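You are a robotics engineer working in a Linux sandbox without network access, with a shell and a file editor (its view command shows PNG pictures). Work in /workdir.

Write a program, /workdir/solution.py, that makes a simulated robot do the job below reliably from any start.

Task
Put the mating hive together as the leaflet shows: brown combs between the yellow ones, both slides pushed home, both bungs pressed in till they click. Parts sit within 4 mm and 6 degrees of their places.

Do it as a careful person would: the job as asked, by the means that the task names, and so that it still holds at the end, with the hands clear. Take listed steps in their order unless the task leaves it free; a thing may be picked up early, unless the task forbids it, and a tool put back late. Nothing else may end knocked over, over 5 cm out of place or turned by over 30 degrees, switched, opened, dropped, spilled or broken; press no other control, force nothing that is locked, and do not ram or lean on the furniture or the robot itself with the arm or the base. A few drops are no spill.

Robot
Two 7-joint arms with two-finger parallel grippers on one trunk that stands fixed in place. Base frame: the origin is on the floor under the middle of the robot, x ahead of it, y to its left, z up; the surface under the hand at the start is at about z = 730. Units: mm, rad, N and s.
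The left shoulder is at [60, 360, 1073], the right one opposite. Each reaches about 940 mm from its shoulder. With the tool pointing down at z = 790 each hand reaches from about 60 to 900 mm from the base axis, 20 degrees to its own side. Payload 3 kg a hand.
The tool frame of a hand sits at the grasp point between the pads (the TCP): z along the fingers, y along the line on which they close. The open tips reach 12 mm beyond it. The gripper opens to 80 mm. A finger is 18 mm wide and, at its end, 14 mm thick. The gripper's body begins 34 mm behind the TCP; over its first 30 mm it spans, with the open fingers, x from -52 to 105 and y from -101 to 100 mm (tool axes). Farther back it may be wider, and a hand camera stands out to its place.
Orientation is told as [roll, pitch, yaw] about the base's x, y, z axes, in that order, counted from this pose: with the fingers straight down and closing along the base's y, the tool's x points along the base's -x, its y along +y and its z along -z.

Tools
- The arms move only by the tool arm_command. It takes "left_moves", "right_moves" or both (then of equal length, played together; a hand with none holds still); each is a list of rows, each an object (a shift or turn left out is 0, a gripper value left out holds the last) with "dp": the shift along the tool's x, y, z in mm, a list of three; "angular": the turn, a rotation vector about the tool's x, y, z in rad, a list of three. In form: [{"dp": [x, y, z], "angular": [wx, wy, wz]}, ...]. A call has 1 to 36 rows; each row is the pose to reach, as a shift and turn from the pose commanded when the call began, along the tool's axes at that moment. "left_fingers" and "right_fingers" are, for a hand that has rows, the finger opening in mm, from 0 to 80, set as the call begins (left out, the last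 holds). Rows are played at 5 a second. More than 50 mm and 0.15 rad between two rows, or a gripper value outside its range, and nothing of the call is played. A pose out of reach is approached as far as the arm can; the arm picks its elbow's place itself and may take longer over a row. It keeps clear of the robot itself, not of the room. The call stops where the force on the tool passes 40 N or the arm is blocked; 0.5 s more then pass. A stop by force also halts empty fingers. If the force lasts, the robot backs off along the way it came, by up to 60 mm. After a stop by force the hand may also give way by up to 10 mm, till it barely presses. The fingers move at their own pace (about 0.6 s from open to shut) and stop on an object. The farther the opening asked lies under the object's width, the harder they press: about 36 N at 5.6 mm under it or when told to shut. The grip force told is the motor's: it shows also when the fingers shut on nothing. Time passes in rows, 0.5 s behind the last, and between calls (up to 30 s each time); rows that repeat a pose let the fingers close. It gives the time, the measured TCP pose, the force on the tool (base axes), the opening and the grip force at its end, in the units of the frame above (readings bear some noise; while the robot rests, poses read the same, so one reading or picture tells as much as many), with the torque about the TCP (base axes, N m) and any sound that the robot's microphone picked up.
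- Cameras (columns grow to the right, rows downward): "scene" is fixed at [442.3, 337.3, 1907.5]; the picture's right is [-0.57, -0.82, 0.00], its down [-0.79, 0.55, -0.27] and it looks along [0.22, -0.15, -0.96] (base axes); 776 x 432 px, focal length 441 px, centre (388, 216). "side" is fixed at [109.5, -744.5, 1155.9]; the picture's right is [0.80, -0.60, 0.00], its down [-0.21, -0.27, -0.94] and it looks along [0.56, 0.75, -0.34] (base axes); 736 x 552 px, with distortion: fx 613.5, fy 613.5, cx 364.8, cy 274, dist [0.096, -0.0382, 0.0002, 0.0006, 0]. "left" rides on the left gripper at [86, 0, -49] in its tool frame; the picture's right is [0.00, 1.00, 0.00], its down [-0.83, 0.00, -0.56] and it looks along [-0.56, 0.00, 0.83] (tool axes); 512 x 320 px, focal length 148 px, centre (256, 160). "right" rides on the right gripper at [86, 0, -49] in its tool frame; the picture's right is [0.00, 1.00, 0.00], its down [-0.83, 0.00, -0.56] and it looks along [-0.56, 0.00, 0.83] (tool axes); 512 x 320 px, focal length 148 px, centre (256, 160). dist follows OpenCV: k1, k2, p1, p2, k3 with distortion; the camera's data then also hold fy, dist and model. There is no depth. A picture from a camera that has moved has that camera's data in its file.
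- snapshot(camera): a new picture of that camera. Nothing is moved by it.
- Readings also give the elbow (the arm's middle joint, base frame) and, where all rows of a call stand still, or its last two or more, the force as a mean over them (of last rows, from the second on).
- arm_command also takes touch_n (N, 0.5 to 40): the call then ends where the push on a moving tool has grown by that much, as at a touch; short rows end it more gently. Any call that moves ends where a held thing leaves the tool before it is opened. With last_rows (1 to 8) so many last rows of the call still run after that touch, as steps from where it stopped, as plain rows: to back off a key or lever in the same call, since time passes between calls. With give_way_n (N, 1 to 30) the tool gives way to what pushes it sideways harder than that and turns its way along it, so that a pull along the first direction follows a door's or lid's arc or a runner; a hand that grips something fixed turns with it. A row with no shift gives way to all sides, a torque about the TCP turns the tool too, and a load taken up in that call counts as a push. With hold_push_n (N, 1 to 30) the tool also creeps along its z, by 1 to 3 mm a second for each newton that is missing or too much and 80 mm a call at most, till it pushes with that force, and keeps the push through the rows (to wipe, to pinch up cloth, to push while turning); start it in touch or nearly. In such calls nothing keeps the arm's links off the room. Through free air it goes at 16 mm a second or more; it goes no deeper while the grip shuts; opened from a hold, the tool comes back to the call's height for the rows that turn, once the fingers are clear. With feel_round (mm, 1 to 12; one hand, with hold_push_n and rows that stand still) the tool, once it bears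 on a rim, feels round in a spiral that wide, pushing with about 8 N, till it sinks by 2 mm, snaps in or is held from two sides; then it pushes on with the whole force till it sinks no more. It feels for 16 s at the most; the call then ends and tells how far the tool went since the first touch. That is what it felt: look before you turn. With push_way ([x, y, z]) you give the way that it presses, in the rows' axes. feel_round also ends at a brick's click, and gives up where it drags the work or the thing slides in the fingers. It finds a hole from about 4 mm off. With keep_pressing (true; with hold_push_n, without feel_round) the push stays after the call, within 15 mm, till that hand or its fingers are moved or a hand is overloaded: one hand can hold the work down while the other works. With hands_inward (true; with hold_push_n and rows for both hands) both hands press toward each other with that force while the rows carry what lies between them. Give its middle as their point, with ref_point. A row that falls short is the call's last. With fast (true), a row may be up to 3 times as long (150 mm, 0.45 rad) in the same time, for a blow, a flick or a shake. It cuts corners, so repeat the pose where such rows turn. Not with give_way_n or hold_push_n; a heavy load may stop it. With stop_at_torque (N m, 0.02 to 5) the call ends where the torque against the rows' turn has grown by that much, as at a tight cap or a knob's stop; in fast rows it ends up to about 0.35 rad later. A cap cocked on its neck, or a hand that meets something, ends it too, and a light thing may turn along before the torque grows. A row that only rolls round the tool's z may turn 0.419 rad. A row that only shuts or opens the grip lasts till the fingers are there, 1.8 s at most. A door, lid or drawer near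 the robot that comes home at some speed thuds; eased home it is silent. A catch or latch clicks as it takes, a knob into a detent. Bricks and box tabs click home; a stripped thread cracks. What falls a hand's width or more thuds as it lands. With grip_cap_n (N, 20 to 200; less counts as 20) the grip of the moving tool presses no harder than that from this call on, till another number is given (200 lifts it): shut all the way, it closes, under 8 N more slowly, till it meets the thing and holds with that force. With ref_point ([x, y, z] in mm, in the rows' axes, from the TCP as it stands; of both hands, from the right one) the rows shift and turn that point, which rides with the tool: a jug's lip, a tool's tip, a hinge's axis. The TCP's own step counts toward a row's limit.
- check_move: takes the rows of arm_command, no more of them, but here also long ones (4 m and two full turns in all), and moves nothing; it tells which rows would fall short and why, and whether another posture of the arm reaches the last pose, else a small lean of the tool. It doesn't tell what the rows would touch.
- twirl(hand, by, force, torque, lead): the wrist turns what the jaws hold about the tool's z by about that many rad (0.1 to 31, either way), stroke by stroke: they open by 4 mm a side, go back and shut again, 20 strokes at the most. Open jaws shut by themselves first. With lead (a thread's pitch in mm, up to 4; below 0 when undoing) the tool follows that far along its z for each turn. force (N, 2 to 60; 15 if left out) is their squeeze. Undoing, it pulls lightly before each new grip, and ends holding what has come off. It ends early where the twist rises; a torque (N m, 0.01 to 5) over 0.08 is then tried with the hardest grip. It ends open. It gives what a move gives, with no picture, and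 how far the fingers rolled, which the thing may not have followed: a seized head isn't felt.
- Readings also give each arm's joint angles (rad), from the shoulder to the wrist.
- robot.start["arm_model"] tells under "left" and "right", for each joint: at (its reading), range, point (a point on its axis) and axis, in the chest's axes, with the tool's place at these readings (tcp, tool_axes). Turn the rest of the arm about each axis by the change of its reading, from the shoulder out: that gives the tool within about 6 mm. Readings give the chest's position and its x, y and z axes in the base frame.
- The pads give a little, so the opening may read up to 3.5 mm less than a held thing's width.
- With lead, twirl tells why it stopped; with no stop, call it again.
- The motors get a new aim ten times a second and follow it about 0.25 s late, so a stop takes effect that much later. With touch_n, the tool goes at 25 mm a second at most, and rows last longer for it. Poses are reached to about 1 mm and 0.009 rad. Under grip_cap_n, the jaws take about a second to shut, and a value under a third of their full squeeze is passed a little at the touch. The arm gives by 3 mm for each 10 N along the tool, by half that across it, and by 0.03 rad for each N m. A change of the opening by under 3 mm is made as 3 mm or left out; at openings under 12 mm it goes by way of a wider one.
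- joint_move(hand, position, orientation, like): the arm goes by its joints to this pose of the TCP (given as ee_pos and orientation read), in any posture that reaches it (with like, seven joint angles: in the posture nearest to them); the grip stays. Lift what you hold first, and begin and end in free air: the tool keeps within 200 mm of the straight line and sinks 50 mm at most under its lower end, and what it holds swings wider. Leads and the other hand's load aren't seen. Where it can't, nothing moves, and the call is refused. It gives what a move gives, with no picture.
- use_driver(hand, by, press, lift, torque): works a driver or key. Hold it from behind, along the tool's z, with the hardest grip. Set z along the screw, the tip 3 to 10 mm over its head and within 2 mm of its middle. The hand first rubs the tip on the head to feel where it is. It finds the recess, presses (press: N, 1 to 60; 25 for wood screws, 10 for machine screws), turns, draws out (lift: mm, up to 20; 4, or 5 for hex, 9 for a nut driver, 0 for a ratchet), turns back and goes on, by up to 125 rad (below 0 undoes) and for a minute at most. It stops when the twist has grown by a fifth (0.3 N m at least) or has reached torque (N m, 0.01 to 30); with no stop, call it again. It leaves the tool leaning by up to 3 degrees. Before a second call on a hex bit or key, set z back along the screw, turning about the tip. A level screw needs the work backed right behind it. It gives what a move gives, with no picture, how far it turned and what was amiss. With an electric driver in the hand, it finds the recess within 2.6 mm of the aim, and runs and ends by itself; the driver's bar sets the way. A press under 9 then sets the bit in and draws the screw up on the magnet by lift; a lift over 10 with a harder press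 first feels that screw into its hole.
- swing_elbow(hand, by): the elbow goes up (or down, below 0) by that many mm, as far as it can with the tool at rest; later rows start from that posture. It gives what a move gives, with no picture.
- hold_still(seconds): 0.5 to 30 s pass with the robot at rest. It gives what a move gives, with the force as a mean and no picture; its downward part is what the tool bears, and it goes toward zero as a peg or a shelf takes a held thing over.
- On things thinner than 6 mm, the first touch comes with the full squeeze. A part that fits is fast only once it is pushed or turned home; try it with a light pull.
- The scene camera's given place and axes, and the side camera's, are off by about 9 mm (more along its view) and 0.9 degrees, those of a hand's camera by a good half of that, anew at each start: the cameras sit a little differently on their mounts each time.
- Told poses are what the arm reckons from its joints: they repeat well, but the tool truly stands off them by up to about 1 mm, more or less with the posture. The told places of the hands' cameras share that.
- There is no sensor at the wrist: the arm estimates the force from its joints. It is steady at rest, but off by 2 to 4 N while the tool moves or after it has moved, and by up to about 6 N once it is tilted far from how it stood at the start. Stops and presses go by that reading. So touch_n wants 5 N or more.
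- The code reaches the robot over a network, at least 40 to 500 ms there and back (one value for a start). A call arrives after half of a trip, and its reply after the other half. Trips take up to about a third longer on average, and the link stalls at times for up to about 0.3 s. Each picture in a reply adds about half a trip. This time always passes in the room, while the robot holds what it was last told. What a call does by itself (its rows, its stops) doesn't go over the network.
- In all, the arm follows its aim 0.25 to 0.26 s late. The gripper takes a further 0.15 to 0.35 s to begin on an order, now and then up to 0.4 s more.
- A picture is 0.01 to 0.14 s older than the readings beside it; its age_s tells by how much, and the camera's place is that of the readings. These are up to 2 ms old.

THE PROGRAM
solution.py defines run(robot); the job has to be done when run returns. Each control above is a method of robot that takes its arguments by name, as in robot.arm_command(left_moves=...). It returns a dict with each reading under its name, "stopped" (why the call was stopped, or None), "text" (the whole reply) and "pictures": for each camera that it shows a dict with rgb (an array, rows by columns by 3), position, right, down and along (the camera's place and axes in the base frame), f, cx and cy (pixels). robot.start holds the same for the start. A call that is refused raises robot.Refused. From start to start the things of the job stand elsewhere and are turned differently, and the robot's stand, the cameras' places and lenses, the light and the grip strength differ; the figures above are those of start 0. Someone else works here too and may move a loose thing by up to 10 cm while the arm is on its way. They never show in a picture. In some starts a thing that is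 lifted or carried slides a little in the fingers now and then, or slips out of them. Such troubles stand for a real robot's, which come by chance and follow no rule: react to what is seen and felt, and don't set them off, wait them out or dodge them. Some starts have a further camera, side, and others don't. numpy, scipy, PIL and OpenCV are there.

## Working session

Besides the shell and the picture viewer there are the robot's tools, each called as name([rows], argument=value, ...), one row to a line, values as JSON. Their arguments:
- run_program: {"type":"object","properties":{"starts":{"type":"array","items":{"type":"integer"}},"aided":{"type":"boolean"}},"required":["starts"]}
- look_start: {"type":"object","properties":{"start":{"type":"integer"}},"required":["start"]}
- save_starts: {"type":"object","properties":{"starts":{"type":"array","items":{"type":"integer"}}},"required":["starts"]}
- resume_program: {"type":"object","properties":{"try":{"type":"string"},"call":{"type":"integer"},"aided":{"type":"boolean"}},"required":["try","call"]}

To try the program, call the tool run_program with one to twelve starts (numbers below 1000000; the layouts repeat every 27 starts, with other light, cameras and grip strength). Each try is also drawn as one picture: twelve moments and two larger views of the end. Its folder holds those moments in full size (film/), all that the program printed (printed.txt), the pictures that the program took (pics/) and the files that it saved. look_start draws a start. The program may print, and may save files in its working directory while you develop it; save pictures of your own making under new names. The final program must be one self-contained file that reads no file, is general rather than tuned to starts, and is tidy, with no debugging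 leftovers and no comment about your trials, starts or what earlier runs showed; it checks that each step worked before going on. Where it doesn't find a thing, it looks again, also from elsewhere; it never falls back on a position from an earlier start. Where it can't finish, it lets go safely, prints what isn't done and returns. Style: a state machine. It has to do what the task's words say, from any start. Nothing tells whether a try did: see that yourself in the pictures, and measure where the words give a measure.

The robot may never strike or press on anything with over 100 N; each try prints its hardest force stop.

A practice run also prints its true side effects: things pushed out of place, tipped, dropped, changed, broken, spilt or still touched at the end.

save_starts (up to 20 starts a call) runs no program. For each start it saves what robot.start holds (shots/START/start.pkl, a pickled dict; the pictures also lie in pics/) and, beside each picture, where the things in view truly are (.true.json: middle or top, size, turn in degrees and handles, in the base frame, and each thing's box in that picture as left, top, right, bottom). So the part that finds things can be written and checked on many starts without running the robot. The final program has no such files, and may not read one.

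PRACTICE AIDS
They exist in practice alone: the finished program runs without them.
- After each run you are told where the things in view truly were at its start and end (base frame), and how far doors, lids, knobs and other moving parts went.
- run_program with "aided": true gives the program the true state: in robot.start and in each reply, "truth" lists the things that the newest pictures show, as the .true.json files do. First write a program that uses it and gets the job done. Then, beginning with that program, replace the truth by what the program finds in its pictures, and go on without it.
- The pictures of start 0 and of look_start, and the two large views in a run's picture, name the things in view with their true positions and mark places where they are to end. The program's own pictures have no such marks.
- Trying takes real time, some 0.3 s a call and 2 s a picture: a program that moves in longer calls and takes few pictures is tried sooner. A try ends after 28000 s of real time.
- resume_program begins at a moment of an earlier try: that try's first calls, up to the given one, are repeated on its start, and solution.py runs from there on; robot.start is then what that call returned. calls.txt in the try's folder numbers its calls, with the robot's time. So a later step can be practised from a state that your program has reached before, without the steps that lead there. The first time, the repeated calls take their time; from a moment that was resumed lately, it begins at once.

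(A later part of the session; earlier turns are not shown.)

run_program(starts=[294,295,296,297,298,299,300,301,302,303,304,305], aided=true)

```text
start 294: the program ran to its end; ended at 842 s after 409 calls; force stops 1, the hardest at 40 N; side effects: none; picture: runs/051_start294/film.png
truly, at the start (base frame, mm): hive body middle [850.0, 46.0, 792.0], turned -93.0 degrees; floor slide middle [649.0, -21.0, 740.0], turned -103.0 degrees; entrance slide middle [672.0, -205.0, 772.0], turned -73.0 degrees; queen grid middle [690.0, -266.0, 788.0], turned -73.0 degrees; syrup feeder middle [728.0, -492.0, 779.0], turned 55.0 degrees; foundation frame middle [597.0, 234.0, 794.0], turned -90.0 degrees; comb frame middle [598.0, 354.0, 794.0], turned -90.0 degrees; comb frame middle [597.0, 274.0, 794.0], turned -90.0 degrees; comb frame middle [597.0, 194.0, 794.0], turned -90.0 degrees; foundation frame middle [598.0, 314.0, 794.0], turned -90.0 degrees; crown board middle [827.0, 362.0, 743.0], turned -89.0 degrees; hive roof middle [928.0, -286.0, 775.0], turned -178.0 degrees; cork bung middle [615.0, -420.0, 741.0], turned -20.0 degrees; cork bung middle [712.0, -341.0, 741.0], turned -31.0 degrees; frame rack middle [597.0, 274.0, 783.0], turned -90.0 degrees; slotted block middle [682.0, -241.0, 743.0], turned -73.0 degrees
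truly, at the end (base frame, mm): hive body middle [729.0, -5.0, 792.0], turned -91.0 degrees; floor slide middle [707.0, -23.0, 748.0], turned -91.0 degrees; entrance slide middle [731.0, 127.0, 785.0], turned -91.0 degrees; queen grid middle [728.0, -83.0, 800.0], turned -91.0 degrees; syrup feeder middle [730.0, -120.0, 797.0], turned 90.0 degrees; foundation frame middle [731.0, 80.0, 805.0], turned -91.0 degrees; comb frame middle [729.0, 11.0, 805.0], turned -91.0 degrees; comb frame middle [730.0, 46.0, 805.0], turned -91.0 degrees; comb frame middle [730.0, -25.0, 805.0], turned -91.0 degrees; foundation frame middle [729.0, -60.0, 805.0], turned 89.0 degrees; crown board middle [731.0, -23.0, 868.0], turned -91.0 degrees; hive roof middle [730.0, -23.0, 886.0], turned -91.0 degrees; cork bung middle [730.0, -103.0, 867.0], turned 9.0 degrees; frame rack middle [597.0, 274.0, 783.0], turned -90.0 degrees; slotted block middle [683.0, -241.0, 743.0], turned -73.0 degrees

start 295: the program ran to its end; ended at 740 s after 405 calls; force stops 0; side effects: none; picture: runs/051_start295/film.png
truly, at the start (base frame, mm): hive body middle [845.0, 23.0, 792.0], turned -82.0 degrees; floor slide middle [607.0, 35.0, 740.0], turned -89.0 degrees; entrance slide middle [648.0, -186.0, 772.0], turned -82.0 degrees; queen grid middle [657.0, -249.0, 788.0], turned -82.0 degrees; syrup feeder middle [603.0, -329.0, 779.0], turned -78.0 degrees; foundation frame middle [615.0, 300.0, 794.0], turned -108.0 degrees; comb frame middle [653.0, 414.0, 794.0], turned -108.0 degrees; comb frame middle [628.0, 338.0, 794.0], turned -108.0 degrees; comb frame middle [603.0, 262.0, 794.0], turned -108.0 degrees; foundation frame middle [640.0, 376.0, 794.0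], turned -108.0 degrees; crown board middle [844.0, 435.0, 743.0], turned -97.0 degrees; hive roof middle [936.0, -387.0, 775.0], turned -157.0 degrees; cork bung middle [621.0, -461.0, 741.0], turned 3.0 degrees; cork bung middle [701.0, -429.0, 741.0], turned -66.0 degrees; frame rack middle [628.0, 338.0, 783.0], turned -108.0 degrees; slotted block middle [653.0, -223.0, 743.0], turned -82.0 degrees
truly, at the end (base frame, mm): hive body middle [731.0, 4.0, 792.0], turned -89.0 degrees; floor slide middle [709.0, -14.0, 748.0], turned -89.0 degrees; entrance slide middle [730.0, 136.0, 785.0], turned -89.0 degrees; queen grid middle [731.0, -74.0, 800.0], turned -89.0 degrees; syrup feeder middle [732.0, -111.0, 797.0], turned -89.0 degrees; foundation frame middle [729.0, 89.0, 805.0], turned -89.0 degrees; comb frame middle [729.0, 19.0, 805.0], turned -90.0 degrees; comb frame middle [729.0, 54.0, 805.0], turned -89.0 degrees; comb frame middle [730.0, -15.0, 805.0], turned -89.0 degrees; foundation frame middle [731.0, -51.0, 805.0], turned 91.0 degrees; crown board middle [732.0, -14.0, 868.0], turned -89.0 degrees; hive roof middle [730.0, -16.0, 886.0], turned -89.0 degrees; cork bung middle [733.0, -94.0, 866.0], turned 34.0 degrees; frame rack middle [628.0, 338.0, 783.0], turned -108.0 degrees; slotted block middle [653.0, -222.0, 743.0], turned -82.0 degrees

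start 296: the program ran to its end; ended at 678 s after 336 calls; force stops 0; side effects: none; picture: runs/051_start296/film.png
truly, at the start (base frame, mm): hive body middle [879.0, -15.0, 792.0], turned -101.0 degrees; floor slide middle [678.0, -37.0, 740.0], turned -93.0 degrees; entrance slide middle [678.0, -194.0, 772.0], turned -86.0 degrees; queen grid middle [682.0, -258.0, 788.0], turned -86.0 degrees; syrup feeder middle [652.0, -362.0, 779.0], turned -78.0 degrees; foundation frame middle [648.0, 157.0, 794.0], turned -92.0 degrees; comb frame middle [652.0, 277.0, 794.0], turned -92.0 degrees; comb frame middle [649.0, 197.0, 794.0], turned -92.0 degrees; comb frame middle [647.0, 117.0, 794.0], turned -92.0 degrees; foundation frame middle [651.0, 237.0, 794.0], turned -92.0 degrees; crown board middle [847.0, 332.0, 743.0], turned -104.0 degrees; hive roof middle [965.0, -400.0, 775.0], turned 157.0 degrees; cork bung middle [749.0, -380.0, 741.0], turned -23.0 degrees; cork bung middle [727.0, -464.0, 741.0], turned -137.0 degrees; frame rack middle [649.0, 197.0, 783.0], turned -92.0 degrees; slotted block middle [680.0, -231.0, 743.0], turned -86.0 degrees
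truly, at the end (base frame, mm): hive body middle [793.0, -15.0, 792.0], turned -100.0 degrees; floor slide middle [768.0, -29.0, 748.0], turned -100.0 degrees; entrance slide middle [817.0, 115.0, 785.0], turned -100.0 degrees; queen grid middle [780.0, -92.0, 800.0], turned -100.0 degrees; syrup feeder middle [772.0, -128.0, 797.0], turned -100.0 degrees; foundation frame middle [809.0, 68.0, 805.0], turned -100.0 degrees; comb frame middle [795.0, -1.0, 805.0], turned -100.0 degrees; comb frame middle [801.0, 33.0, 805.0], turned -100.0 degrees; comb frame middle [790.0, -34.0, 805.0], turned -100.0 degrees; foundation frame middle [784.0, -69.0, 805.0], turned 80.0 degrees; crown board middle [912.0, 312.0, 743.0], turned -104.0 degrees; hive roof middle [965.0, -400.0, 775.0], turned 157.0 degrees; cork bung middle [749.0, -380.0, 741.0], turned -23.0 degrees; cork bung middle [727.0, -464.0, 741.0], turned -137.0 degrees; frame rack middle [649.0, 197.0, 783.0], turned -92.0 degrees; slotted block middle [680.0, -231.0, 743.0], turned -86.0 degrees

start 297: the program ran to its end; ended at 735 s after 385 calls; force stops 0; side effects: none; picture: runs/051_start297/film.png
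truly, at the start (base frame, mm): hive body middle [847.0, 42.0, 792.0], turned -81.0 degrees; floor slide middle [630.0, 35.0, 740.0], turned -88.0 degrees; entrance slide middle [623.0, -138.0, 772.0], turned -76.0 degrees; queen grid middle [639.0, -200.0, 788.0], turned -76.0 degrees; syrup feeder middle [630.0, -287.0, 779.0], turned -91.0 degrees; foundation frame middle [607.0, 262.0, 794.0], turned -87.0 degrees; comb frame middle [601.0, 382.0, 794.0], turned -87.0 degrees; comb frame middle [605.0, 302.0, 794.0], turned -87.0 degrees; comb frame middle [609.0, 222.0, 794.0], turned -87.0 degrees; foundation frame middle [603.0, 342.0, 794.0], turned -87.0 degrees; crown board middle [795.0, 406.0, 743.0], turned -99.0 degrees; hive roof middle [893.0, -335.0, 775.0], turned -13.0 degrees; cork bung middle [594.0, -383.0, 741.0], turned -19.0 degrees; cork bung middle [652.0, -360.0, 741.0], turned -16.0 degrees; frame rack middle [605.0, 302.0, 783.0], turned -87.0 degrees; slotted block middle [632.0, -174.0, 743.0], turned -76.0 degrees
truly, at the end (base frame, mm): hive body middle [758.0, 27.0, 792.0], turned -80.0 degrees; floor slide middle [740.0, 5.0, 748.0], turned -80.0 degrees; entrance slide middle [734.0, 157.0, 785.0], turned -80.0 degrees; queen grid middle [772.0, -51.0, 800.0], turned -80.0 degrees; syrup feeder middle [779.0, -86.0, 797.0], turned -80.0 degrees; foundation frame middle [743.0, 110.0, 805.0], turned -80.0 degrees; comb frame middle [755.0, 41.0, 805.0], turned -80.0 degrees; comb frame middle [749.0, 76.0, 805.0], turned -80.0 degrees; comb frame middle [762.0, 7.0, 805.0], turned 100.0 degrees; foundation frame middle [769.0, -27.0, 805.0], turned 100.0 degrees; crown board middle [762.0, 11.0, 868.0], turned -80.0 degrees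; hive roof middle [762.0, 9.0, 886.0], turned 101.0 degrees; cork bung middle [777.0, -68.0, 867.0], turned -40.0 degrees; cork bung middle [748.0, 89.0, 867.0], turned -36.0 degrees; frame rack middle [605.0, 302.0, 783.0], turned -87.0 degrees; slotted block middle [633.0, -175.0, 743.0], turned -76.0 degrees

start 298: the program ran to its end; ended at 756 s after 422 calls; force stops 0; side effects: none; picture: runs/051_start298/film.png
truly, at the start (base frame, mm): hive body middle [897.0, -13.0, 792.0], turned -164.0 degrees; floor slide middle [629.0, 70.0, 740.0], turned -86.0 degrees; entrance slide middle [624.0, -95.0, 772.0], turned -79.0 degrees; queen grid middle [636.0, -158.0, 788.0], turned -79.0 degrees; syrup feeder middle [651.0, -257.0, 779.0], turned -102.0 degrees; foundation frame middle [616.0, 279.0, 794.0], turned -108.0 degrees; comb frame middle [653.0, 393.0, 794.0], turned -108.0 degrees; comb frame middle [629.0, 317.0, 794.0], turned -108.0 degrees; comb frame middle [604.0, 241.0, 794.0], turned -108.0 degrees; foundation frame middle [641.0, 355.0, 794.0], turned -108.0 degrees; crown board middle [835.0, 433.0, 743.0], turned -92.0 degrees; hive roof middle [840.0, -311.0, 775.0], turned 102.0 degrees; cork bung middle [608.0, -336.0, 741.0], turned -30.0 degrees; cork bung middle [677.0, -400.0, 741.0], turned -118.0 degrees; slotted block middle [631.0, -132.0, 743.0], turned -79.0 degrees; frame rack middle [629.0, 317.0, 783.0], turned -108.0 degrees
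truly, at the end (base frame, mm): hive body middle [766.0, 27.0, 792.0], turned -80.0 degrees; floor slide middle [748.0, 5.0, 748.0], turned -80.0 degrees; entrance slide middle [744.0, 157.0, 785.0], turned -80.0 degrees; queen grid middle [779.0, -51.0, 800.0], turned -80.0 degrees; syrup feeder middle [786.0, -86.0, 797.0], turned -80.0 degrees; foundation frame middle [751.0, 111.0, 805.0], turned -80.0 degrees; comb frame middle [763.0, 42.0, 805.0], turned -80.0 degrees; comb frame middle [757.0, 77.0, 805.0], turned -80.0 degrees; comb frame middle [770.0, 7.0, 805.0], turned 100.0 degrees; foundation frame middle [775.0, -27.0, 805.0], turned 100.0 degrees; crown board middle [769.0, 9.0, 868.0], turned -80.0 degrees; hive roof middle [768.0, 8.0, 886.0], turned 100.0 degrees; cork bung middle [754.0, 88.0, 866.0], turned -80.0 degrees; frame rack middle [629.0, 317.0, 783.0], turned -108.0 degrees; slotted block middle [631.0, -132.0, 743.0], turned -79.0 degrees

start 299: the program ran to its end; ended at 1008 s after 467 calls; force stops 0; side effects: none; picture: runs/051_start299/film.png
truly, at the start (base frame, mm): hive body middle [830.0, 67.0, 792.0], turned 83.0 degrees; floor slide middle [625.0, 61.0, 740.0], turned 90.0 degrees; entrance slide middle [644.0, -182.0, 772.0], turned -93.0 degrees; queen grid middle [641.0, -246.0, 788.0], turned -93.0 degrees; syrup feeder middle [617.0, -323.0, 779.0], turned -75.0 degrees; foundation frame middle [632.0, 296.0, 794.0], turned -92.0 degrees; comb frame middle [637.0, 416.0, 794.0], turned -92.0 degrees; comb frame middle [633.0, 336.0, 794.0], turned -92.0 degrees; comb frame middle [630.0, 256.0, 794.0], turned -92.0 degrees; foundation frame middle [635.0, 376.0, 794.0], turned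 -92.0 degrees; crown board middle [816.0, 449.0, 743.0], turned 84.0 degrees; hive roof middle [922.0, -360.0, 775.0], turned -155.0 degrees; cork bung middle [606.0, -467.0, 741.0], turned 104.0 degrees; cork bung middle [692.0, -422.0, 741.0], turned 18.0 degrees; frame rack middle [633.0, 336.0, 783.0], turned -92.0 degrees; slotted block middle [642.0, -219.0, 743.0], turned -93.0 degrees
truly, at the end (base frame, mm): hive body middle [732.0, 7.0, 792.0], turned -90.0 degrees; floor slide middle [710.0, -11.0, 748.0], turned -90.0 degrees; entrance slide middle [732.0, 140.0, 785.0], turned -90.0 degrees; queen grid middle [732.0, -71.0, 800.0], turned -90.0 degrees; syrup feeder middle [733.0, -108.0, 797.0], turned -90.0 degrees; foundation frame middle [732.0, 92.0, 805.0], turned -90.0 degrees; comb frame middle [732.0, 23.0, 805.0], turned -90.0 degrees; comb frame middle [731.0, 57.0, 805.0], turned -90.0 degrees; comb frame middle [732.0, -13.0, 805.0], turned -90.0 degrees; foundation frame middle [732.0, -48.0, 805.0], turned 90.0 degrees; crown board middle [733.0, -11.0, 868.0], turned 90.0 degrees; hive roof middle [733.0, -12.0, 886.0], turned -90.0 degrees; cork bung middle [732.0, -91.0, 866.0], turned 134.0 degrees; frame rack middle [633.0, 336.0, 783.0], turned -93.0 degrees; slotted block middle [642.0, -220.0, 743.0], turned -92.0 degrees

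start 300: the program ran to its end; ended at 982 s after 461 calls; force stops 0; side effects: none; picture: runs/051_start300/film.png
truly, at the start (base frame, mm): hive body middle [832.0, 29.0, 792.0], turned 86.0 degrees; floor slide middle [646.0, 17.0, 740.0], turned -84.0 degrees; entrance slide middle [623.0, -206.0, 751.0], turned 83.0 degrees; queen grid middle [597.0, -272.0, 788.0], turned -93.0 degrees; syrup feeder middle [669.0, -558.0, 779.0], turned -104.0 degrees; foundation frame middle [637.0, 258.0, 794.0], turned -89.0 degrees; comb frame middle [636.0, 378.0, 794.0], turned -89.0 degrees; comb frame middle [637.0, 298.0, 794.0], turned -89.0 degrees; comb frame middle [638.0, 218.0, 794.0], turned -89.0 degrees; foundation frame middle [636.0, 338.0, 794.0], turned -89.0 degrees; crown board middle [818.0, 366.0, 743.0], turned -91.0 degrees; hive roof middle [893.0, -363.0, 775.0], turned 115.0 degrees; cork bung middle [624.0, -335.0, 741.0], turned 63.0 degrees; cork bung middle [556.0, -365.0, 741.0], turned -7.0 degrees; slotted block middle [599.0, -245.0, 743.0], turned -93.0 degrees; frame rack middle [637.0, 298.0, 783.0], turned -89.0 degrees
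truly, at the end (base frame, mm): hive body middle [733.0, 4.0, 792.0], turned -90.0 degrees; floor slide middle [711.0, -13.0, 748.0], turned -90.0 degrees; entrance slide middle [733.0, 137.0, 785.0], turned -90.0 degrees; queen grid middle [733.0, -73.0, 800.0], turned -90.0 degrees; syrup feeder middle [734.0, -111.0, 797.0], turned -90.0 degrees; foundation frame middle [733.0, 89.0, 805.0], turned -90.0 degrees; comb frame middle [732.0, 20.0, 805.0], turned -90.0 degrees; comb frame middle [732.0, 54.0, 805.0], turned -90.0 degrees; comb frame middle [733.0, -16.0, 805.0], turned -90.0 degrees; foundation frame middle [732.0, -51.0, 805.0], turned 90.0 degrees; crown board middle [733.0, -14.0, 868.0], turned -91.0 degrees; hive roof middle [733.0, -14.0, 886.0], turned -90.0 degrees; cork bung middle [734.0, 66.0, 866.0], turned 123.0 degrees; cork bung middle [732.0, -94.0, 866.0], turned 22.0 degrees; frame rack middle [637.0, 298.0, 783.0], turned -89.0 degrees; slotted block middle [599.0, -246.0, 743.0], turned -93.0 degrees

start 301: the program ran to its end; ended at 1009 s after 479 calls; force stops 0; side effects: none; picture: runs/051_start301/film.png
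truly, at the start (base frame, mm): hive body middle [828.0, 88.0, 792.0], turned -98.0 degrees; floor slide middle [634.0, 66.0, 740.0], turned -87.0 degrees; entrance slide middle [631.0, -127.0, 772.0], turned -98.0 degrees; queen grid middle [622.0, -190.0, 788.0], turned -98.0 degrees; syrup feeder middle [671.0, -263.0, 779.0], turned -83.0 degrees; foundation frame middle [646.0, 346.0, 794.0], turned -92.0 degrees; comb frame middle [649.0, 466.0, 794.0], turned -92.0 degrees; comb frame middle [647.0, 386.0, 794.0], turned -92.0 degrees; comb frame middle [645.0, 306.0, 794.0], turned -92.0 degrees; foundation frame middle [648.0, 426.0, 794.0], turned -92.0 degrees; crown board middle [840.0, 470.0, 743.0], turned -94.0 degrees; hive roof middle [852.0, -343.0, 775.0], turned -93.0 degrees; cork bung middle [574.0, -318.0, 741.0], turned 35.0 degrees; cork bung middle [682.0, -337.0, 741.0], turned -8.0 degrees; frame rack middle [647.0, 386.0, 783.0], turned -92.0 degrees; slotted block middle [626.0, -164.0, 743.0], turned -98.0 degrees
truly, at the end (base frame, mm): hive body middle [742.0, 48.0, 792.0], turned -90.0 degrees; floor slide middle [720.0, 30.0, 748.0], turned -90.0 degrees; entrance slide middle [742.0, 180.0, 785.0], turned -90.0 degrees; queen grid middle [742.0, -29.0, 800.0], turned -90.0 degrees; syrup feeder middle [742.0, -67.0, 797.0], turned -90.0 degrees; foundation frame middle [743.0, 133.0, 805.0], turned -90.0 degrees; comb frame middle [741.0, 63.0, 805.0], turned -90.0 degrees; comb frame middle [741.0, 97.0, 805.0], turned -90.0 degrees; comb frame middle [741.0, 28.0, 805.0], turned -90.0 degrees; foundation frame middle [742.0, -7.0, 805.0], turned -90.0 degrees; crown board middle [742.0, 30.0, 868.0], turned -90.0 degrees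; hive roof middle [742.0, 30.0, 886.0], turned -90.0 degrees; cork bung middle [742.0, -50.0, 867.0], turned 65.0 degrees; cork bung middle [741.0, 110.0, 866.0], turned -7.0 degrees; frame rack middle [647.0, 386.0, 783.0], turned -92.0 degrees; slotted block middle [625.0, -166.0, 743.0], turned -97.0 degrees

start 302: the program ran to its end; ended at 929 s after 457 calls; force stops 0; side effects: none; picture: runs/051_start302/film.png
truly, at the start (base frame, mm): hive body middle [924.0, -158.0, 792.0], turned 26.0 degrees; floor slide middle [637.0, -101.0, 740.0], turned -81.0 degrees; entrance slide middle [619.0, -269.0, 772.0], turned -105.0 degrees; queen grid middle [603.0, -331.0, 788.0], turned -105.0 degrees; syrup feeder middle [644.0, -429.0, 779.0], turned -88.0 degrees; foundation frame middle [627.0, 134.0, 794.0], turned -95.0 degrees; comb frame middle [636.0, 253.0, 794.0], turned -95.0 degrees; comb frame middle [630.0, 174.0, 794.0], turned -95.0 degrees; comb frame middle [624.0, 94.0, 794.0], turned -95.0 degrees; foundation frame middle [633.0, 213.0, 794.0], turned -95.0 degrees; crown board middle [799.0, 248.0, 743.0], turned -92.0 degrees; hive roof middle [865.0, -484.0, 775.0], turned -69.0 degrees; cork bung middle [593.0, -545.0, 741.0], turned -61.0 degrees; cork bung middle [667.0, -539.0, 741.0], turned 155.0 degrees; frame rack middle [630.0, 174.0, 783.0], turned -95.0 degrees; slotted block middle [609.0, -306.0, 743.0], turned -105.0 degrees
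truly, at the end (base frame, mm): hive body middle [752.0, -72.0, 792.0], turned -96.0 degrees; floor slide middle [729.0, -88.0, 748.0], turned -96.0 degrees; entrance slide middle [766.0, 60.0, 785.0], turned -96.0 degrees; queen grid middle [744.0, -149.0, 800.0], turned -96.0 degrees; syrup feeder middle [737.0, -187.0, 797.0], turned -96.0 degrees; foundation frame middle [760.0, 12.0, 805.0], turned -96.0 degrees; comb frame middle [754.0, -57.0, 805.0], turned 84.0 degrees; comb frame middle [758.0, -22.0, 805.0], turned -96.0 degrees; comb frame middle [750.0, -91.0, 805.0], turned -96.0 degrees; foundation frame middle [746.0, -126.0, 805.0], turned 84.0 degrees; crown board middle [752.0, -87.0, 868.0], turned -96.0 degrees; hive roof middle [750.0, -89.0, 886.0], turned -96.0 degrees; cork bung middle [743.0, -167.0, 866.0], turned -37.0 degrees; slotted block middle [610.0, -305.0, 743.0], turned -106.0 degrees; frame rack middle [630.0, 174.0, 783.0], turned -94.0 degrees

start 303: the program ran to its end; ended at 848 s after 413 calls; force stops 0; side effects: none; picture: runs/051_start303/film.png
truly, at the start (base frame, mm): hive body middle [823.0, 14.0, 792.0], turned -95.0 degrees; floor slide middle [639.0, 45.0, 740.0], turned -86.0 degrees; entrance slide middle [620.0, -163.0, 772.0], turned -73.0 degrees; queen grid middle [639.0, -224.0, 788.0], turned -73.0 degrees; syrup feeder middle [646.0, -310.0, 779.0], turned -81.0 degrees; foundation frame middle [610.0, 287.0, 794.0], turned -84.0 degrees; comb frame middle [598.0, 406.0, 794.0], turned -84.0 degrees; comb frame middle [606.0, 327.0, 794.0], turned -84.0 degrees; comb frame middle [614.0, 247.0, 794.0], turned -84.0 degrees; foundation frame middle [602.0, 366.0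, 794.0], turned -84.0 degrees; crown board middle [788.0, 348.0, 743.0], turned -91.0 degrees; hive roof middle [863.0, -359.0, 775.0], turned -113.0 degrees; cork bung middle [658.0, -485.0, 741.0], turned -32.0 degrees; cork bung middle [582.0, -381.0, 741.0], turned 66.0 degrees; slotted block middle [631.0, -199.0, 743.0], turned -73.0 degrees; frame rack middle [606.0, 327.0, 783.0], turned -84.0 degrees
truly, at the end (base frame, mm): hive body middle [729.0, 37.0, 792.0], turned -90.0 degrees; floor slide middle [708.0, 19.0, 748.0], turned -90.0 degrees; entrance slide middle [729.0, 169.0, 785.0], turned -90.0 degrees; queen grid middle [729.0, -41.0, 800.0], turned -90.0 degrees; syrup feeder middle [729.0, -79.0, 797.0], turned -90.0 degrees; foundation frame middle [730.0, 122.0, 805.0], turned -90.0 degrees; comb frame middle [728.0, 52.0, 805.0], turned -90.0 degrees; comb frame middle [729.0, 87.0, 805.0], turned -90.0 degrees; comb frame middle [730.0, 16.0, 805.0], turned -90.0 degrees; foundation frame middle [730.0, -18.0, 805.0], turned -90.0 degrees; crown board middle [730.0, 17.0, 868.0], turned -90.0 degrees; hive roof middle [730.0, 17.0, 886.0], turned -90.0 degrees; cork bung middle [731.0, -63.0, 867.0], turned 96.0 degrees; frame rack middle [606.0, 327.0, 783.0], turned -84.0 degrees; slotted block middle [631.0, -199.0, 743.0], turned -72.0 degrees

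start 304: the program ran to its end; ended at 783 s after 439 calls; force stops 0; side effects: none; picture: runs/051_start304/film.png
truly, at the start (base frame, mm): hive body middle [851.0, 99.0, 792.0], turned 89.0 degrees; floor slide middle [635.0, 53.0, 740.0], turned -96.0 degrees; entrance slide middle [626.0, -103.0, 772.0], turned -75.0 degrees; queen grid middle [642.0, -165.0, 788.0], turned -75.0 degrees; syrup feeder middle [704.0, -432.0, 779.0], turned 78.0 degrees; foundation frame middle [614.0, 251.0, 794.0], turned -90.0 degrees; comb frame middle [613.0, 371.0, 794.0], turned -90.0 degrees; comb frame middle [613.0, 291.0, 794.0], turned -90.0 degrees; comb frame middle [614.0, 211.0, 794.0], turned -90.0 degrees; foundation frame middle [613.0, 331.0, 794.0], turned -90.0 degrees; crown board middle [823.0, 445.0, 743.0], turned 65.0 degrees; hive roof middle [922.0, -296.0, 775.0], turned -105.0 degrees; cork bung middle [591.0, -375.0, 741.0], turned -4.0 degrees; cork bung middle [623.0, -239.0, 741.0], turned 131.0 degrees; frame rack middle [613.0, 291.0, 783.0], turned -90.0 degrees; slotted block middle [635.0, -139.0, 743.0], turned -75.0 degrees
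truly, at the end (base frame, mm): hive body middle [767.0, 28.0, 792.0], turned -80.0 degrees; floor slide middle [749.0, 7.0, 748.0], turned -80.0 degrees; entrance slide middle [745.0, 158.0, 785.0], turned -80.0 degrees; queen grid middle [780.0, -50.0, 800.0], turned -80.0 degrees; syrup feeder middle [787.0, -86.0, 797.0], turned 100.0 degrees; foundation frame middle [753.0, 112.0, 805.0], turned -80.0 degrees; comb frame middle [765.0, 43.0, 805.0], turned -80.0 degrees; comb frame middle [758.0, 77.0, 805.0], turned -80.0 degrees; comb frame middle [771.0, 8.0, 805.0], turned 100.0 degrees; foundation frame middle [778.0, -27.0, 805.0], turned 100.0 degrees; crown board middle [772.0, 11.0, 868.0], turned -79.0 degrees; hive roof middle [772.0, 11.0, 886.0], turned -80.0 degrees; cork bung middle [787.0, -68.0, 867.0], turned 67.0 degrees; cork bung middle [757.0, 89.0, 866.0], turned 82.0 degrees; frame rack middle [613.0, 291.0, 783.0], turned -90.0 degrees; slotted block middle [635.0, -139.0, 743.0], turned -75.0 degrees

start 305: the program ran to its end; ended at 833 s after 436 calls; force stops 1, the hardest at 40 N; side effects: none; picture: runs/051_start305/film.png
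truly, at the start (base frame, mm): hive body middle [847.0, -12.0, 792.0], turned -98.0 degrees; floor slide middle [623.0, -95.0, 740.0], turned -88.0 degrees; entrance slide middle [650.0, -249.0, 772.0], turned -92.0 degrees; queen grid middle [648.0, -313.0, 788.0], turned -92.0 degrees; syrup feeder middle [629.0, -399.0, 779.0], turned -91.0 degrees; foundation frame middle [609.0, 195.0, 794.0], turned -98.0 degrees; comb frame middle [626.0, 313.0, 794.0], turned -98.0 degrees; comb frame middle [614.0, 234.0, 794.0], turned -98.0 degrees; comb frame middle [603.0, 155.0, 794.0], turned -98.0 degrees; foundation frame middle [620.0, 274.0, 794.0], turned -98.0 degrees; crown board middle [835.0, 414.0, 743.0], turned 64.0 degrees; hive roof middle [863.0, -381.0, 775.0], turned -75.0 degrees; cork bung middle [620.0, -491.0, 741.0], turned -14.0 degrees; cork bung middle [694.0, -504.0, 741.0], turned -11.0 degrees; slotted block middle [649.0, -286.0, 743.0], turned -92.0 degrees; frame rack middle [614.0, 234.0, 783.0], turned -98.0 degrees
truly, at the end (base frame, mm): hive body middle [742.0, -14.0, 792.0], turned -95.0 degrees; floor slide middle [718.0, -31.0, 748.0], turned -95.0 degrees; entrance slide middle [753.0, 117.0, 785.0], turned -95.0 degrees; queen grid middle [736.0, -92.0, 800.0], turned -95.0 degrees; syrup feeder middle [732.0, -129.0, 797.0], turned -95.0 degrees; foundation frame middle [750.0, 71.0, 805.0], turned -95.0 degrees; comb frame middle [743.0, 1.0, 805.0], turned -95.0 degrees; comb frame middle [746.0, 35.0, 805.0], turned -95.0 degrees; comb frame middle [739.0, -35.0, 805.0], turned -95.0 degrees; foundation frame middle [738.0, -69.0, 805.0], turned 85.0 degrees; crown board middle [739.0, -31.0, 868.0], turned 85.0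 degrees; hive roof middle [740.0, -32.0, 886.0], turned -95.0 degrees; cork bung middle [732.0, -110.0, 866.0], turned 11.0 degrees; cork bung middle [747.0, 49.0, 866.0], turned 14.0 degrees; frame rack middle [614.0, 234.0, 783.0], turned -98.0 degrees; slotted block middle [649.0, -286.0, 743.0], turned -92.0 degrees
```

```bash
cd /workdir; dev/sm 051; grep -n "crown board" runs/051_start296/log.txt | head -5; dev/lg 051_start296 262 70
```

```text
== 051_start294 FINISH#408 835s
   GRIP#27 floor slide: the floor isn't where it was
   found floor (560.1 58.4 730.0 y-101.1 l0.0) m0.79 w0.74 err[ 0.6  0.1 -0.4] yaw-101/-101 tilt0
== 051_start295 FINISH#404 734s
   PULL#351 roof: the roof isn't where it was
   found roof (916.9 -337.0 730.0 y-156.7 l0.0) m0.76 w0.70 err[ 1.9  2.  -0.4] yaw-156/-157 tilt0
== 051_start296 FINISH#336 648s
   GRIP#303 crown board: the crown isn't where it was
   found crown (912.2 311.5 730.0 y-104.0 l0.0) m0.79 w0.74 err[ 0.2 -0.5  0. ] yaw-103/-104 tilt0
   PLAN#309 crown board: no way to do it++
   Not done: crown board
   Not done: bung 1
   Not done: bung 2
   Not done: roof
== 051_start297 FINISH#384 730s
== 051_start298 FINISH#421 751s
   CHECK#294 crown board: it isn't home
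== 051_start299 FINISH#466 999s
   GRIP#125 entrance slide: the block isn't where it was
   found block (641.3 -219.9 730.0 y-92.9 l0.0) m0.63 w0.55 err[-0.7 -0.9 -0.1] yaw-92/-93 tilt0
== 051_start300 FINISH#460 976s
== 051_start301 FINISH#478 1003s
   CARRY#31 floor slide: the held thing left the tool
   fallen v[41, 43, 45, 47] floor (585.7 65.7 730.1 y-86.6 l0.0) m0.80 w0.78 p1.87 err[ 0.1  0.6 -0.3] yaw-86/-87
   found floor (585.7 65.7 730.1 y-86.6 l0.0) m0.80 w0.78 err[ 0.1  0.6 -0.3] yaw-86/-87 tilt0
   CARRY#418 roof: the held thing left the tool
   fallen v[425, 427, 429, 431] roof (885.5 -339.2 730.0 y-91.2 l0.0) m0.73 w0.66 p1.27 err[ 0.5 -0.2 -0.3] yaw-9
   found roof (885.5 -339.2 730.0 y-91.2 l0.0) m0.73 w0.66 err[ 0.5 -0.2 -0.3] yaw-91/-91 tilt0
== 051_start302 FINISH#456 923s
== 051_start303 FINISH#412 841s
   APPROACH#288 bung 1: the bung isn't where it was
   fallen v[299, 301, 303, 305] bung (674.4 -388.0 730.0 y0.0 l0.0) m0.64 w0.54 p0.87 err[-0.6 -0.   0.2] yaw0/-3
   fallen v[308, 310, 312, 314] bung (674.7 -387.9 730.0 y-0.7 l0.0) m0.63 w0.61 p0.80 err[-0.3  0.1  0.2] yaw0/-
   found bung (674.7 -387.9 730.0 y-0.7 l0.0) m0.63 w0.61 err[-0.3  0.1  0.2] yaw0/-31 tilt0
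== 051_start304 FINISH#438 778s
== 051_start305 FINISH#435 828s
426:PLAN [crown board] #300 557s cpu52
428:APPROACH [crown board] #300 557s cpu52
431:GRIP [crown board] #303 565s cpu52
434:crown board: the crown isn't where it was
435:RECOVER [crown board] #305 567s cpu53
INSERT [yellow frame by the grid] #263 510s cpu50
   see v[264, 265] foundation(held) m0.75 w0.68 n108 g0.8 d[ 1.1  0.1 -0.5] 0.7deg err[-0.1 -0.3  0.1] yaw79/80 tilt0
   see v[264, 265] body m0.76 w0.72 n453 g1.4 d[-0.2 -0.5  0.1] 0.1deg err[ 0.8 -0.8  0.5] yaw-100/-100 tilt0
     #266 515s l 23r {touch_n: 9} [783.5, -65.1, 877.2] F[-0.2, -0.2, -0.2] op14.8  
     #267 516s l 2r {touch_n: 9} [783.6, -65.0, 877.3] F[-0.1, -0.2, -0.1] op14.8  
   see v[268, 269] foundation(held) m0.77 w0.64 n74 g0.7 d[0. 0. 0.] 0.0deg err[ 0.6 -0.5  0.8] yaw79/80 tilt0
   see v[268, 269] body m0.77 w0.71 n561 g0.6 d[-0.2  0.  -0. ] 0.1deg err[ 0.6 -0.8  0.5] yaw-100/-100 tilt0
     #270 520s l 10r {touch_n: 8} [783.2, -65.8, 866.6] F[-0.5, -0.9, 1.0] op14.8  
   see v[271, 272] foundation(held) m0.80 w0.64 n71 g0.7 d[-0.  0.  0.] 0.0deg err[ 0.7 -0.5  0.1] yaw79/80 tilt1
   see v[271, 272] body m0.74 w0.65 n484 g0.6 d[ 0.1 -0.2 -0.1] 0.0deg err[ 0.7 -1.1  0.4] yaw-100/-100 tilt0
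     #273 521s l 3r {touch_n: 7} [783.4, -65.8, 865.5] F[-0.5, -0.3, 0.3] op14.8  
RELEASE [yellow frame by the grid] #273 521s cpu51
     #274 523s l 4r {fingers: 20.0} [783.3, -65.8, 866.0] F[-0.8, 0.2, 0.5] op19.8  
     #275 525s l 7r  [781.2, -65.6, 918.0] F[0.2, -0.1, -1.4] op19.8  
CHECK [yellow frame by the grid] #275 525s cpu51
   see v[276, 277] body m0.77 w0.73 n613 g1.1 d[-0.4 -3.1  0.1] 0.1deg err[ 0.4 -1.2  0.5] yaw-100/-100 tilt0
   see v[276, 277] foundation m0.79 w0.56 n109 g1.0 d[ 0.7 -0.2  0.4] 0.3deg err[ 0.7 -0.8  0.3] yaw79/80 tilt0
   miss foundation out 0.4 aside 0.8 deg 0.3 True
   miss foundation out 0.4 aside 0.8 deg 0.3 True
CHOOSE [yellow frame by the grid] #277 525s cpu51
PLAN [yellow frame by the entrance] #277 525s cpu51
   plan foundation left (647.8 157.6 748.0 y-91.6 l0.0) -> (808.3 68.3 759.0 y-100.0 l0.0) grip [  0.   0. 100.]  tilt 10
APPROACH [yellow frame by the entrance] #277 525s cpu51
     #278 529s l 11r {fingers: 28.0} [647.8, 157.9, 917.5] F[0.0, 0.0, -2.2] op27.8  
   see v[279, 280] rack m0.68 w0.57 n585 g1.2 d[ 0.7 -0.8  0. ] 0.3deg err[ 0.6 -0.3  0.2] yaw-91/-92 tilt0
   see v[279, 280] foundation m0.67 w0.45 n105 g1.1 d[ 0.1 -0.3 -0.2] 0.6deg err[ 0.8 -0.5 -0.2] yaw-91/-92 tilt0
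GRIP [yellow frame by the entrance] #280 529s cpu51
     #281 531s l 6r  [648.7, 156.1, 875.2] F[1.4, -0.8, 0.0] op27.8  
   see v[282] rack m0.71 w0.60 n585 g0.8 d[ 0.1 -0.1 -0. ] 0.1deg err[ 0.7 -0.3  0.2] yaw-91/-92 tilt0
   see v[282] foundation m0.76 w0.56 n84 g0.8 d[-0.4  0.2 -0.4] 0.4deg err[ 0.4 -0.4 -0.6] yaw-91/-92 tilt0
     #283 534s l 13r {touch_n: 9} [648.3, 156.7, 846.4] F[1.1, -1.3, -1.4] op27.8  
     #284 536s l 4r {fingers: 0.0} [648.4, 156.7, 846.5] F[1.4, -1.3, -1.3] op14.8  
CARRY [yellow frame by the entrance] #284 536s cpu51
     #285 538s l 8r  [648.1, 156.4, 868.8] F[0.7, -2.0, -3.0] op14.8  
     #286 542s l 15r  [809.1, 68.4, 974.6] F[-1.9, 0.2, -0.8] op14.8  
INSERT [yellow frame by the entrance] #286 542s cpu51
   see v[287, 288] foundation(held) m0.73 w0.62 n110 g0.7 d[0.2 0.4 0.6] 1.0deg err[ 0.6 -0.9 -1.1] yaw-99/-100 tilt1
   see v[287, 288] body m0.76 w0.73 n834 g1.4 d[-0.2  0.2  0. ] 0.0deg err[ 0.2 -1.   0.5] yaw-100/-100 tilt0
     #289 548s l 23r {touch_n: 9} [807.9, 69.8, 877.0] F[0.0, -0.5, -0.6] op14.8  
     #290 549s l 2r {touch_n: 9} [807.8, 69.5, 877.0] F[0.0, -0.6, -0.8] op14.8  
   see v[291, 292] foundation(held) m0.74 w0.62 n83 g0.6 d[0. 0. 0.] 0.0deg err[ 0.  -1.3 -0.7] yaw-99/-100 tilt0
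   see v[291, 292] body m0.74 w0.70 n749 g0.8 d[ 0.2 -0.7 -0. ] 0.0deg err[ 0.4 -1.6  0.5] yaw-100/-100 tilt0
     #293 551s l 8r {touch_n: 8} [808.6, 68.3, 870.8] F[-0.6, -1.2, 0.1] op14.8  
   see v[294, 295] foundation(held) m0.77 w0.64 n80 g0.6 d[0. 0. 0.] 0.0deg err[-0.2 -0.5 -0.9] yaw-99/-100 tilt0
   see v[294, 295] body m0.78 w0.70 n688 g0.8 d[ 0.1 -0.2 -0. ] 0.0deg err[ 0.6 -1.9  0.5] yaw-99/-100 tilt0
     #296 553s l 2r {touch_n: 7} [808.1, 68.0, 870.3] F[-0.3, -0.5, -0.8] op14.8  
RELEASE [yellow frame by the entrance] #296 553s cpu52
     #297 555s l 4r {fingers: 20.0} [808.0, 68.1, 870.2] F[-0.2, -0.8, -0.1] op19.8  
     #298 557s l 7r  [808.2, 68.0, 915.5] F[0.5, -1.2, -2.5] op19.8  
CHECK [yellow frame by the entrance] #298 557s cpu52
   see v[299, 300] body m0.78 w0.73 n899 g1.0 d[-0.1  0.7 -0. ] 0.3deg err[ 0.4 -1.2  0.5] yaw-100/-100 tilt0
   see v[299, 300] foundation m0.79 w0.60 n103 g1.0 d[ 0.1 -0.9 -0.1] 0.5deg err[-0.2 -0.7 -0. ] yaw-100/-100 tilt0
   miss foundation out -0.1 aside 0.7 deg 0.5 True
   miss foundation out -0.1 aside 0.7 deg 0.5 True
CHOOSE [yellow frame by the entrance] #300 557s cpu52
PLAN [crown board] #300 557s cpu52
   plan crown left (847.6 332.6 730.0 y-103.8 l0.0) -> (790.3 -33.7 855.0 y-100.2 l0.0) grip [ 0.  0. 27.]  tilt 20
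APPROACH [crown board] #300 557s cpu52
     #301 565s l 35r {fingers: 78.0} [846.3, 333.3, 832.1] F[-2.1, -0.4, 0.6] op77.6  
   see v[302, 303] crown m0.76 w0.69 n353 g0.7 d[-0.3 -0.4  0. ] 0.0deg err[0.3 0.2 0.1] yaw-103/-104 tilt0
GRIP [crown board] #303 565s cpu52
     #304 567s l 6r  [845.7, 332.5, 790.8] F[-0.1, 0.0, 2.1] op77.6  
   see v[305] crown m0.28 w0.23 n295 g0.5 d[ 0.  -0.  -0.1] 0.0deg err[-64.7  20.2  -0. ] yaw-103/-104 tilt0
crown board: the crown isnt where it was
RECOVER [crown board] #305 567s cpu53
   TRUE [(crown, [912.0, 312.0, 743.0], -104.0, 0)]
     #307 570s l 9r  [843.2, 333.2, 867.4] F[0.3, -0.5, -0.9] op77.6  
SEARCH [crown board] #307 570s cpu53
   miss floor out 0.0 aside 0.0 deg 0.0 True
   miss gate out -0.0 aside 0.0 deg 0.0 True
```

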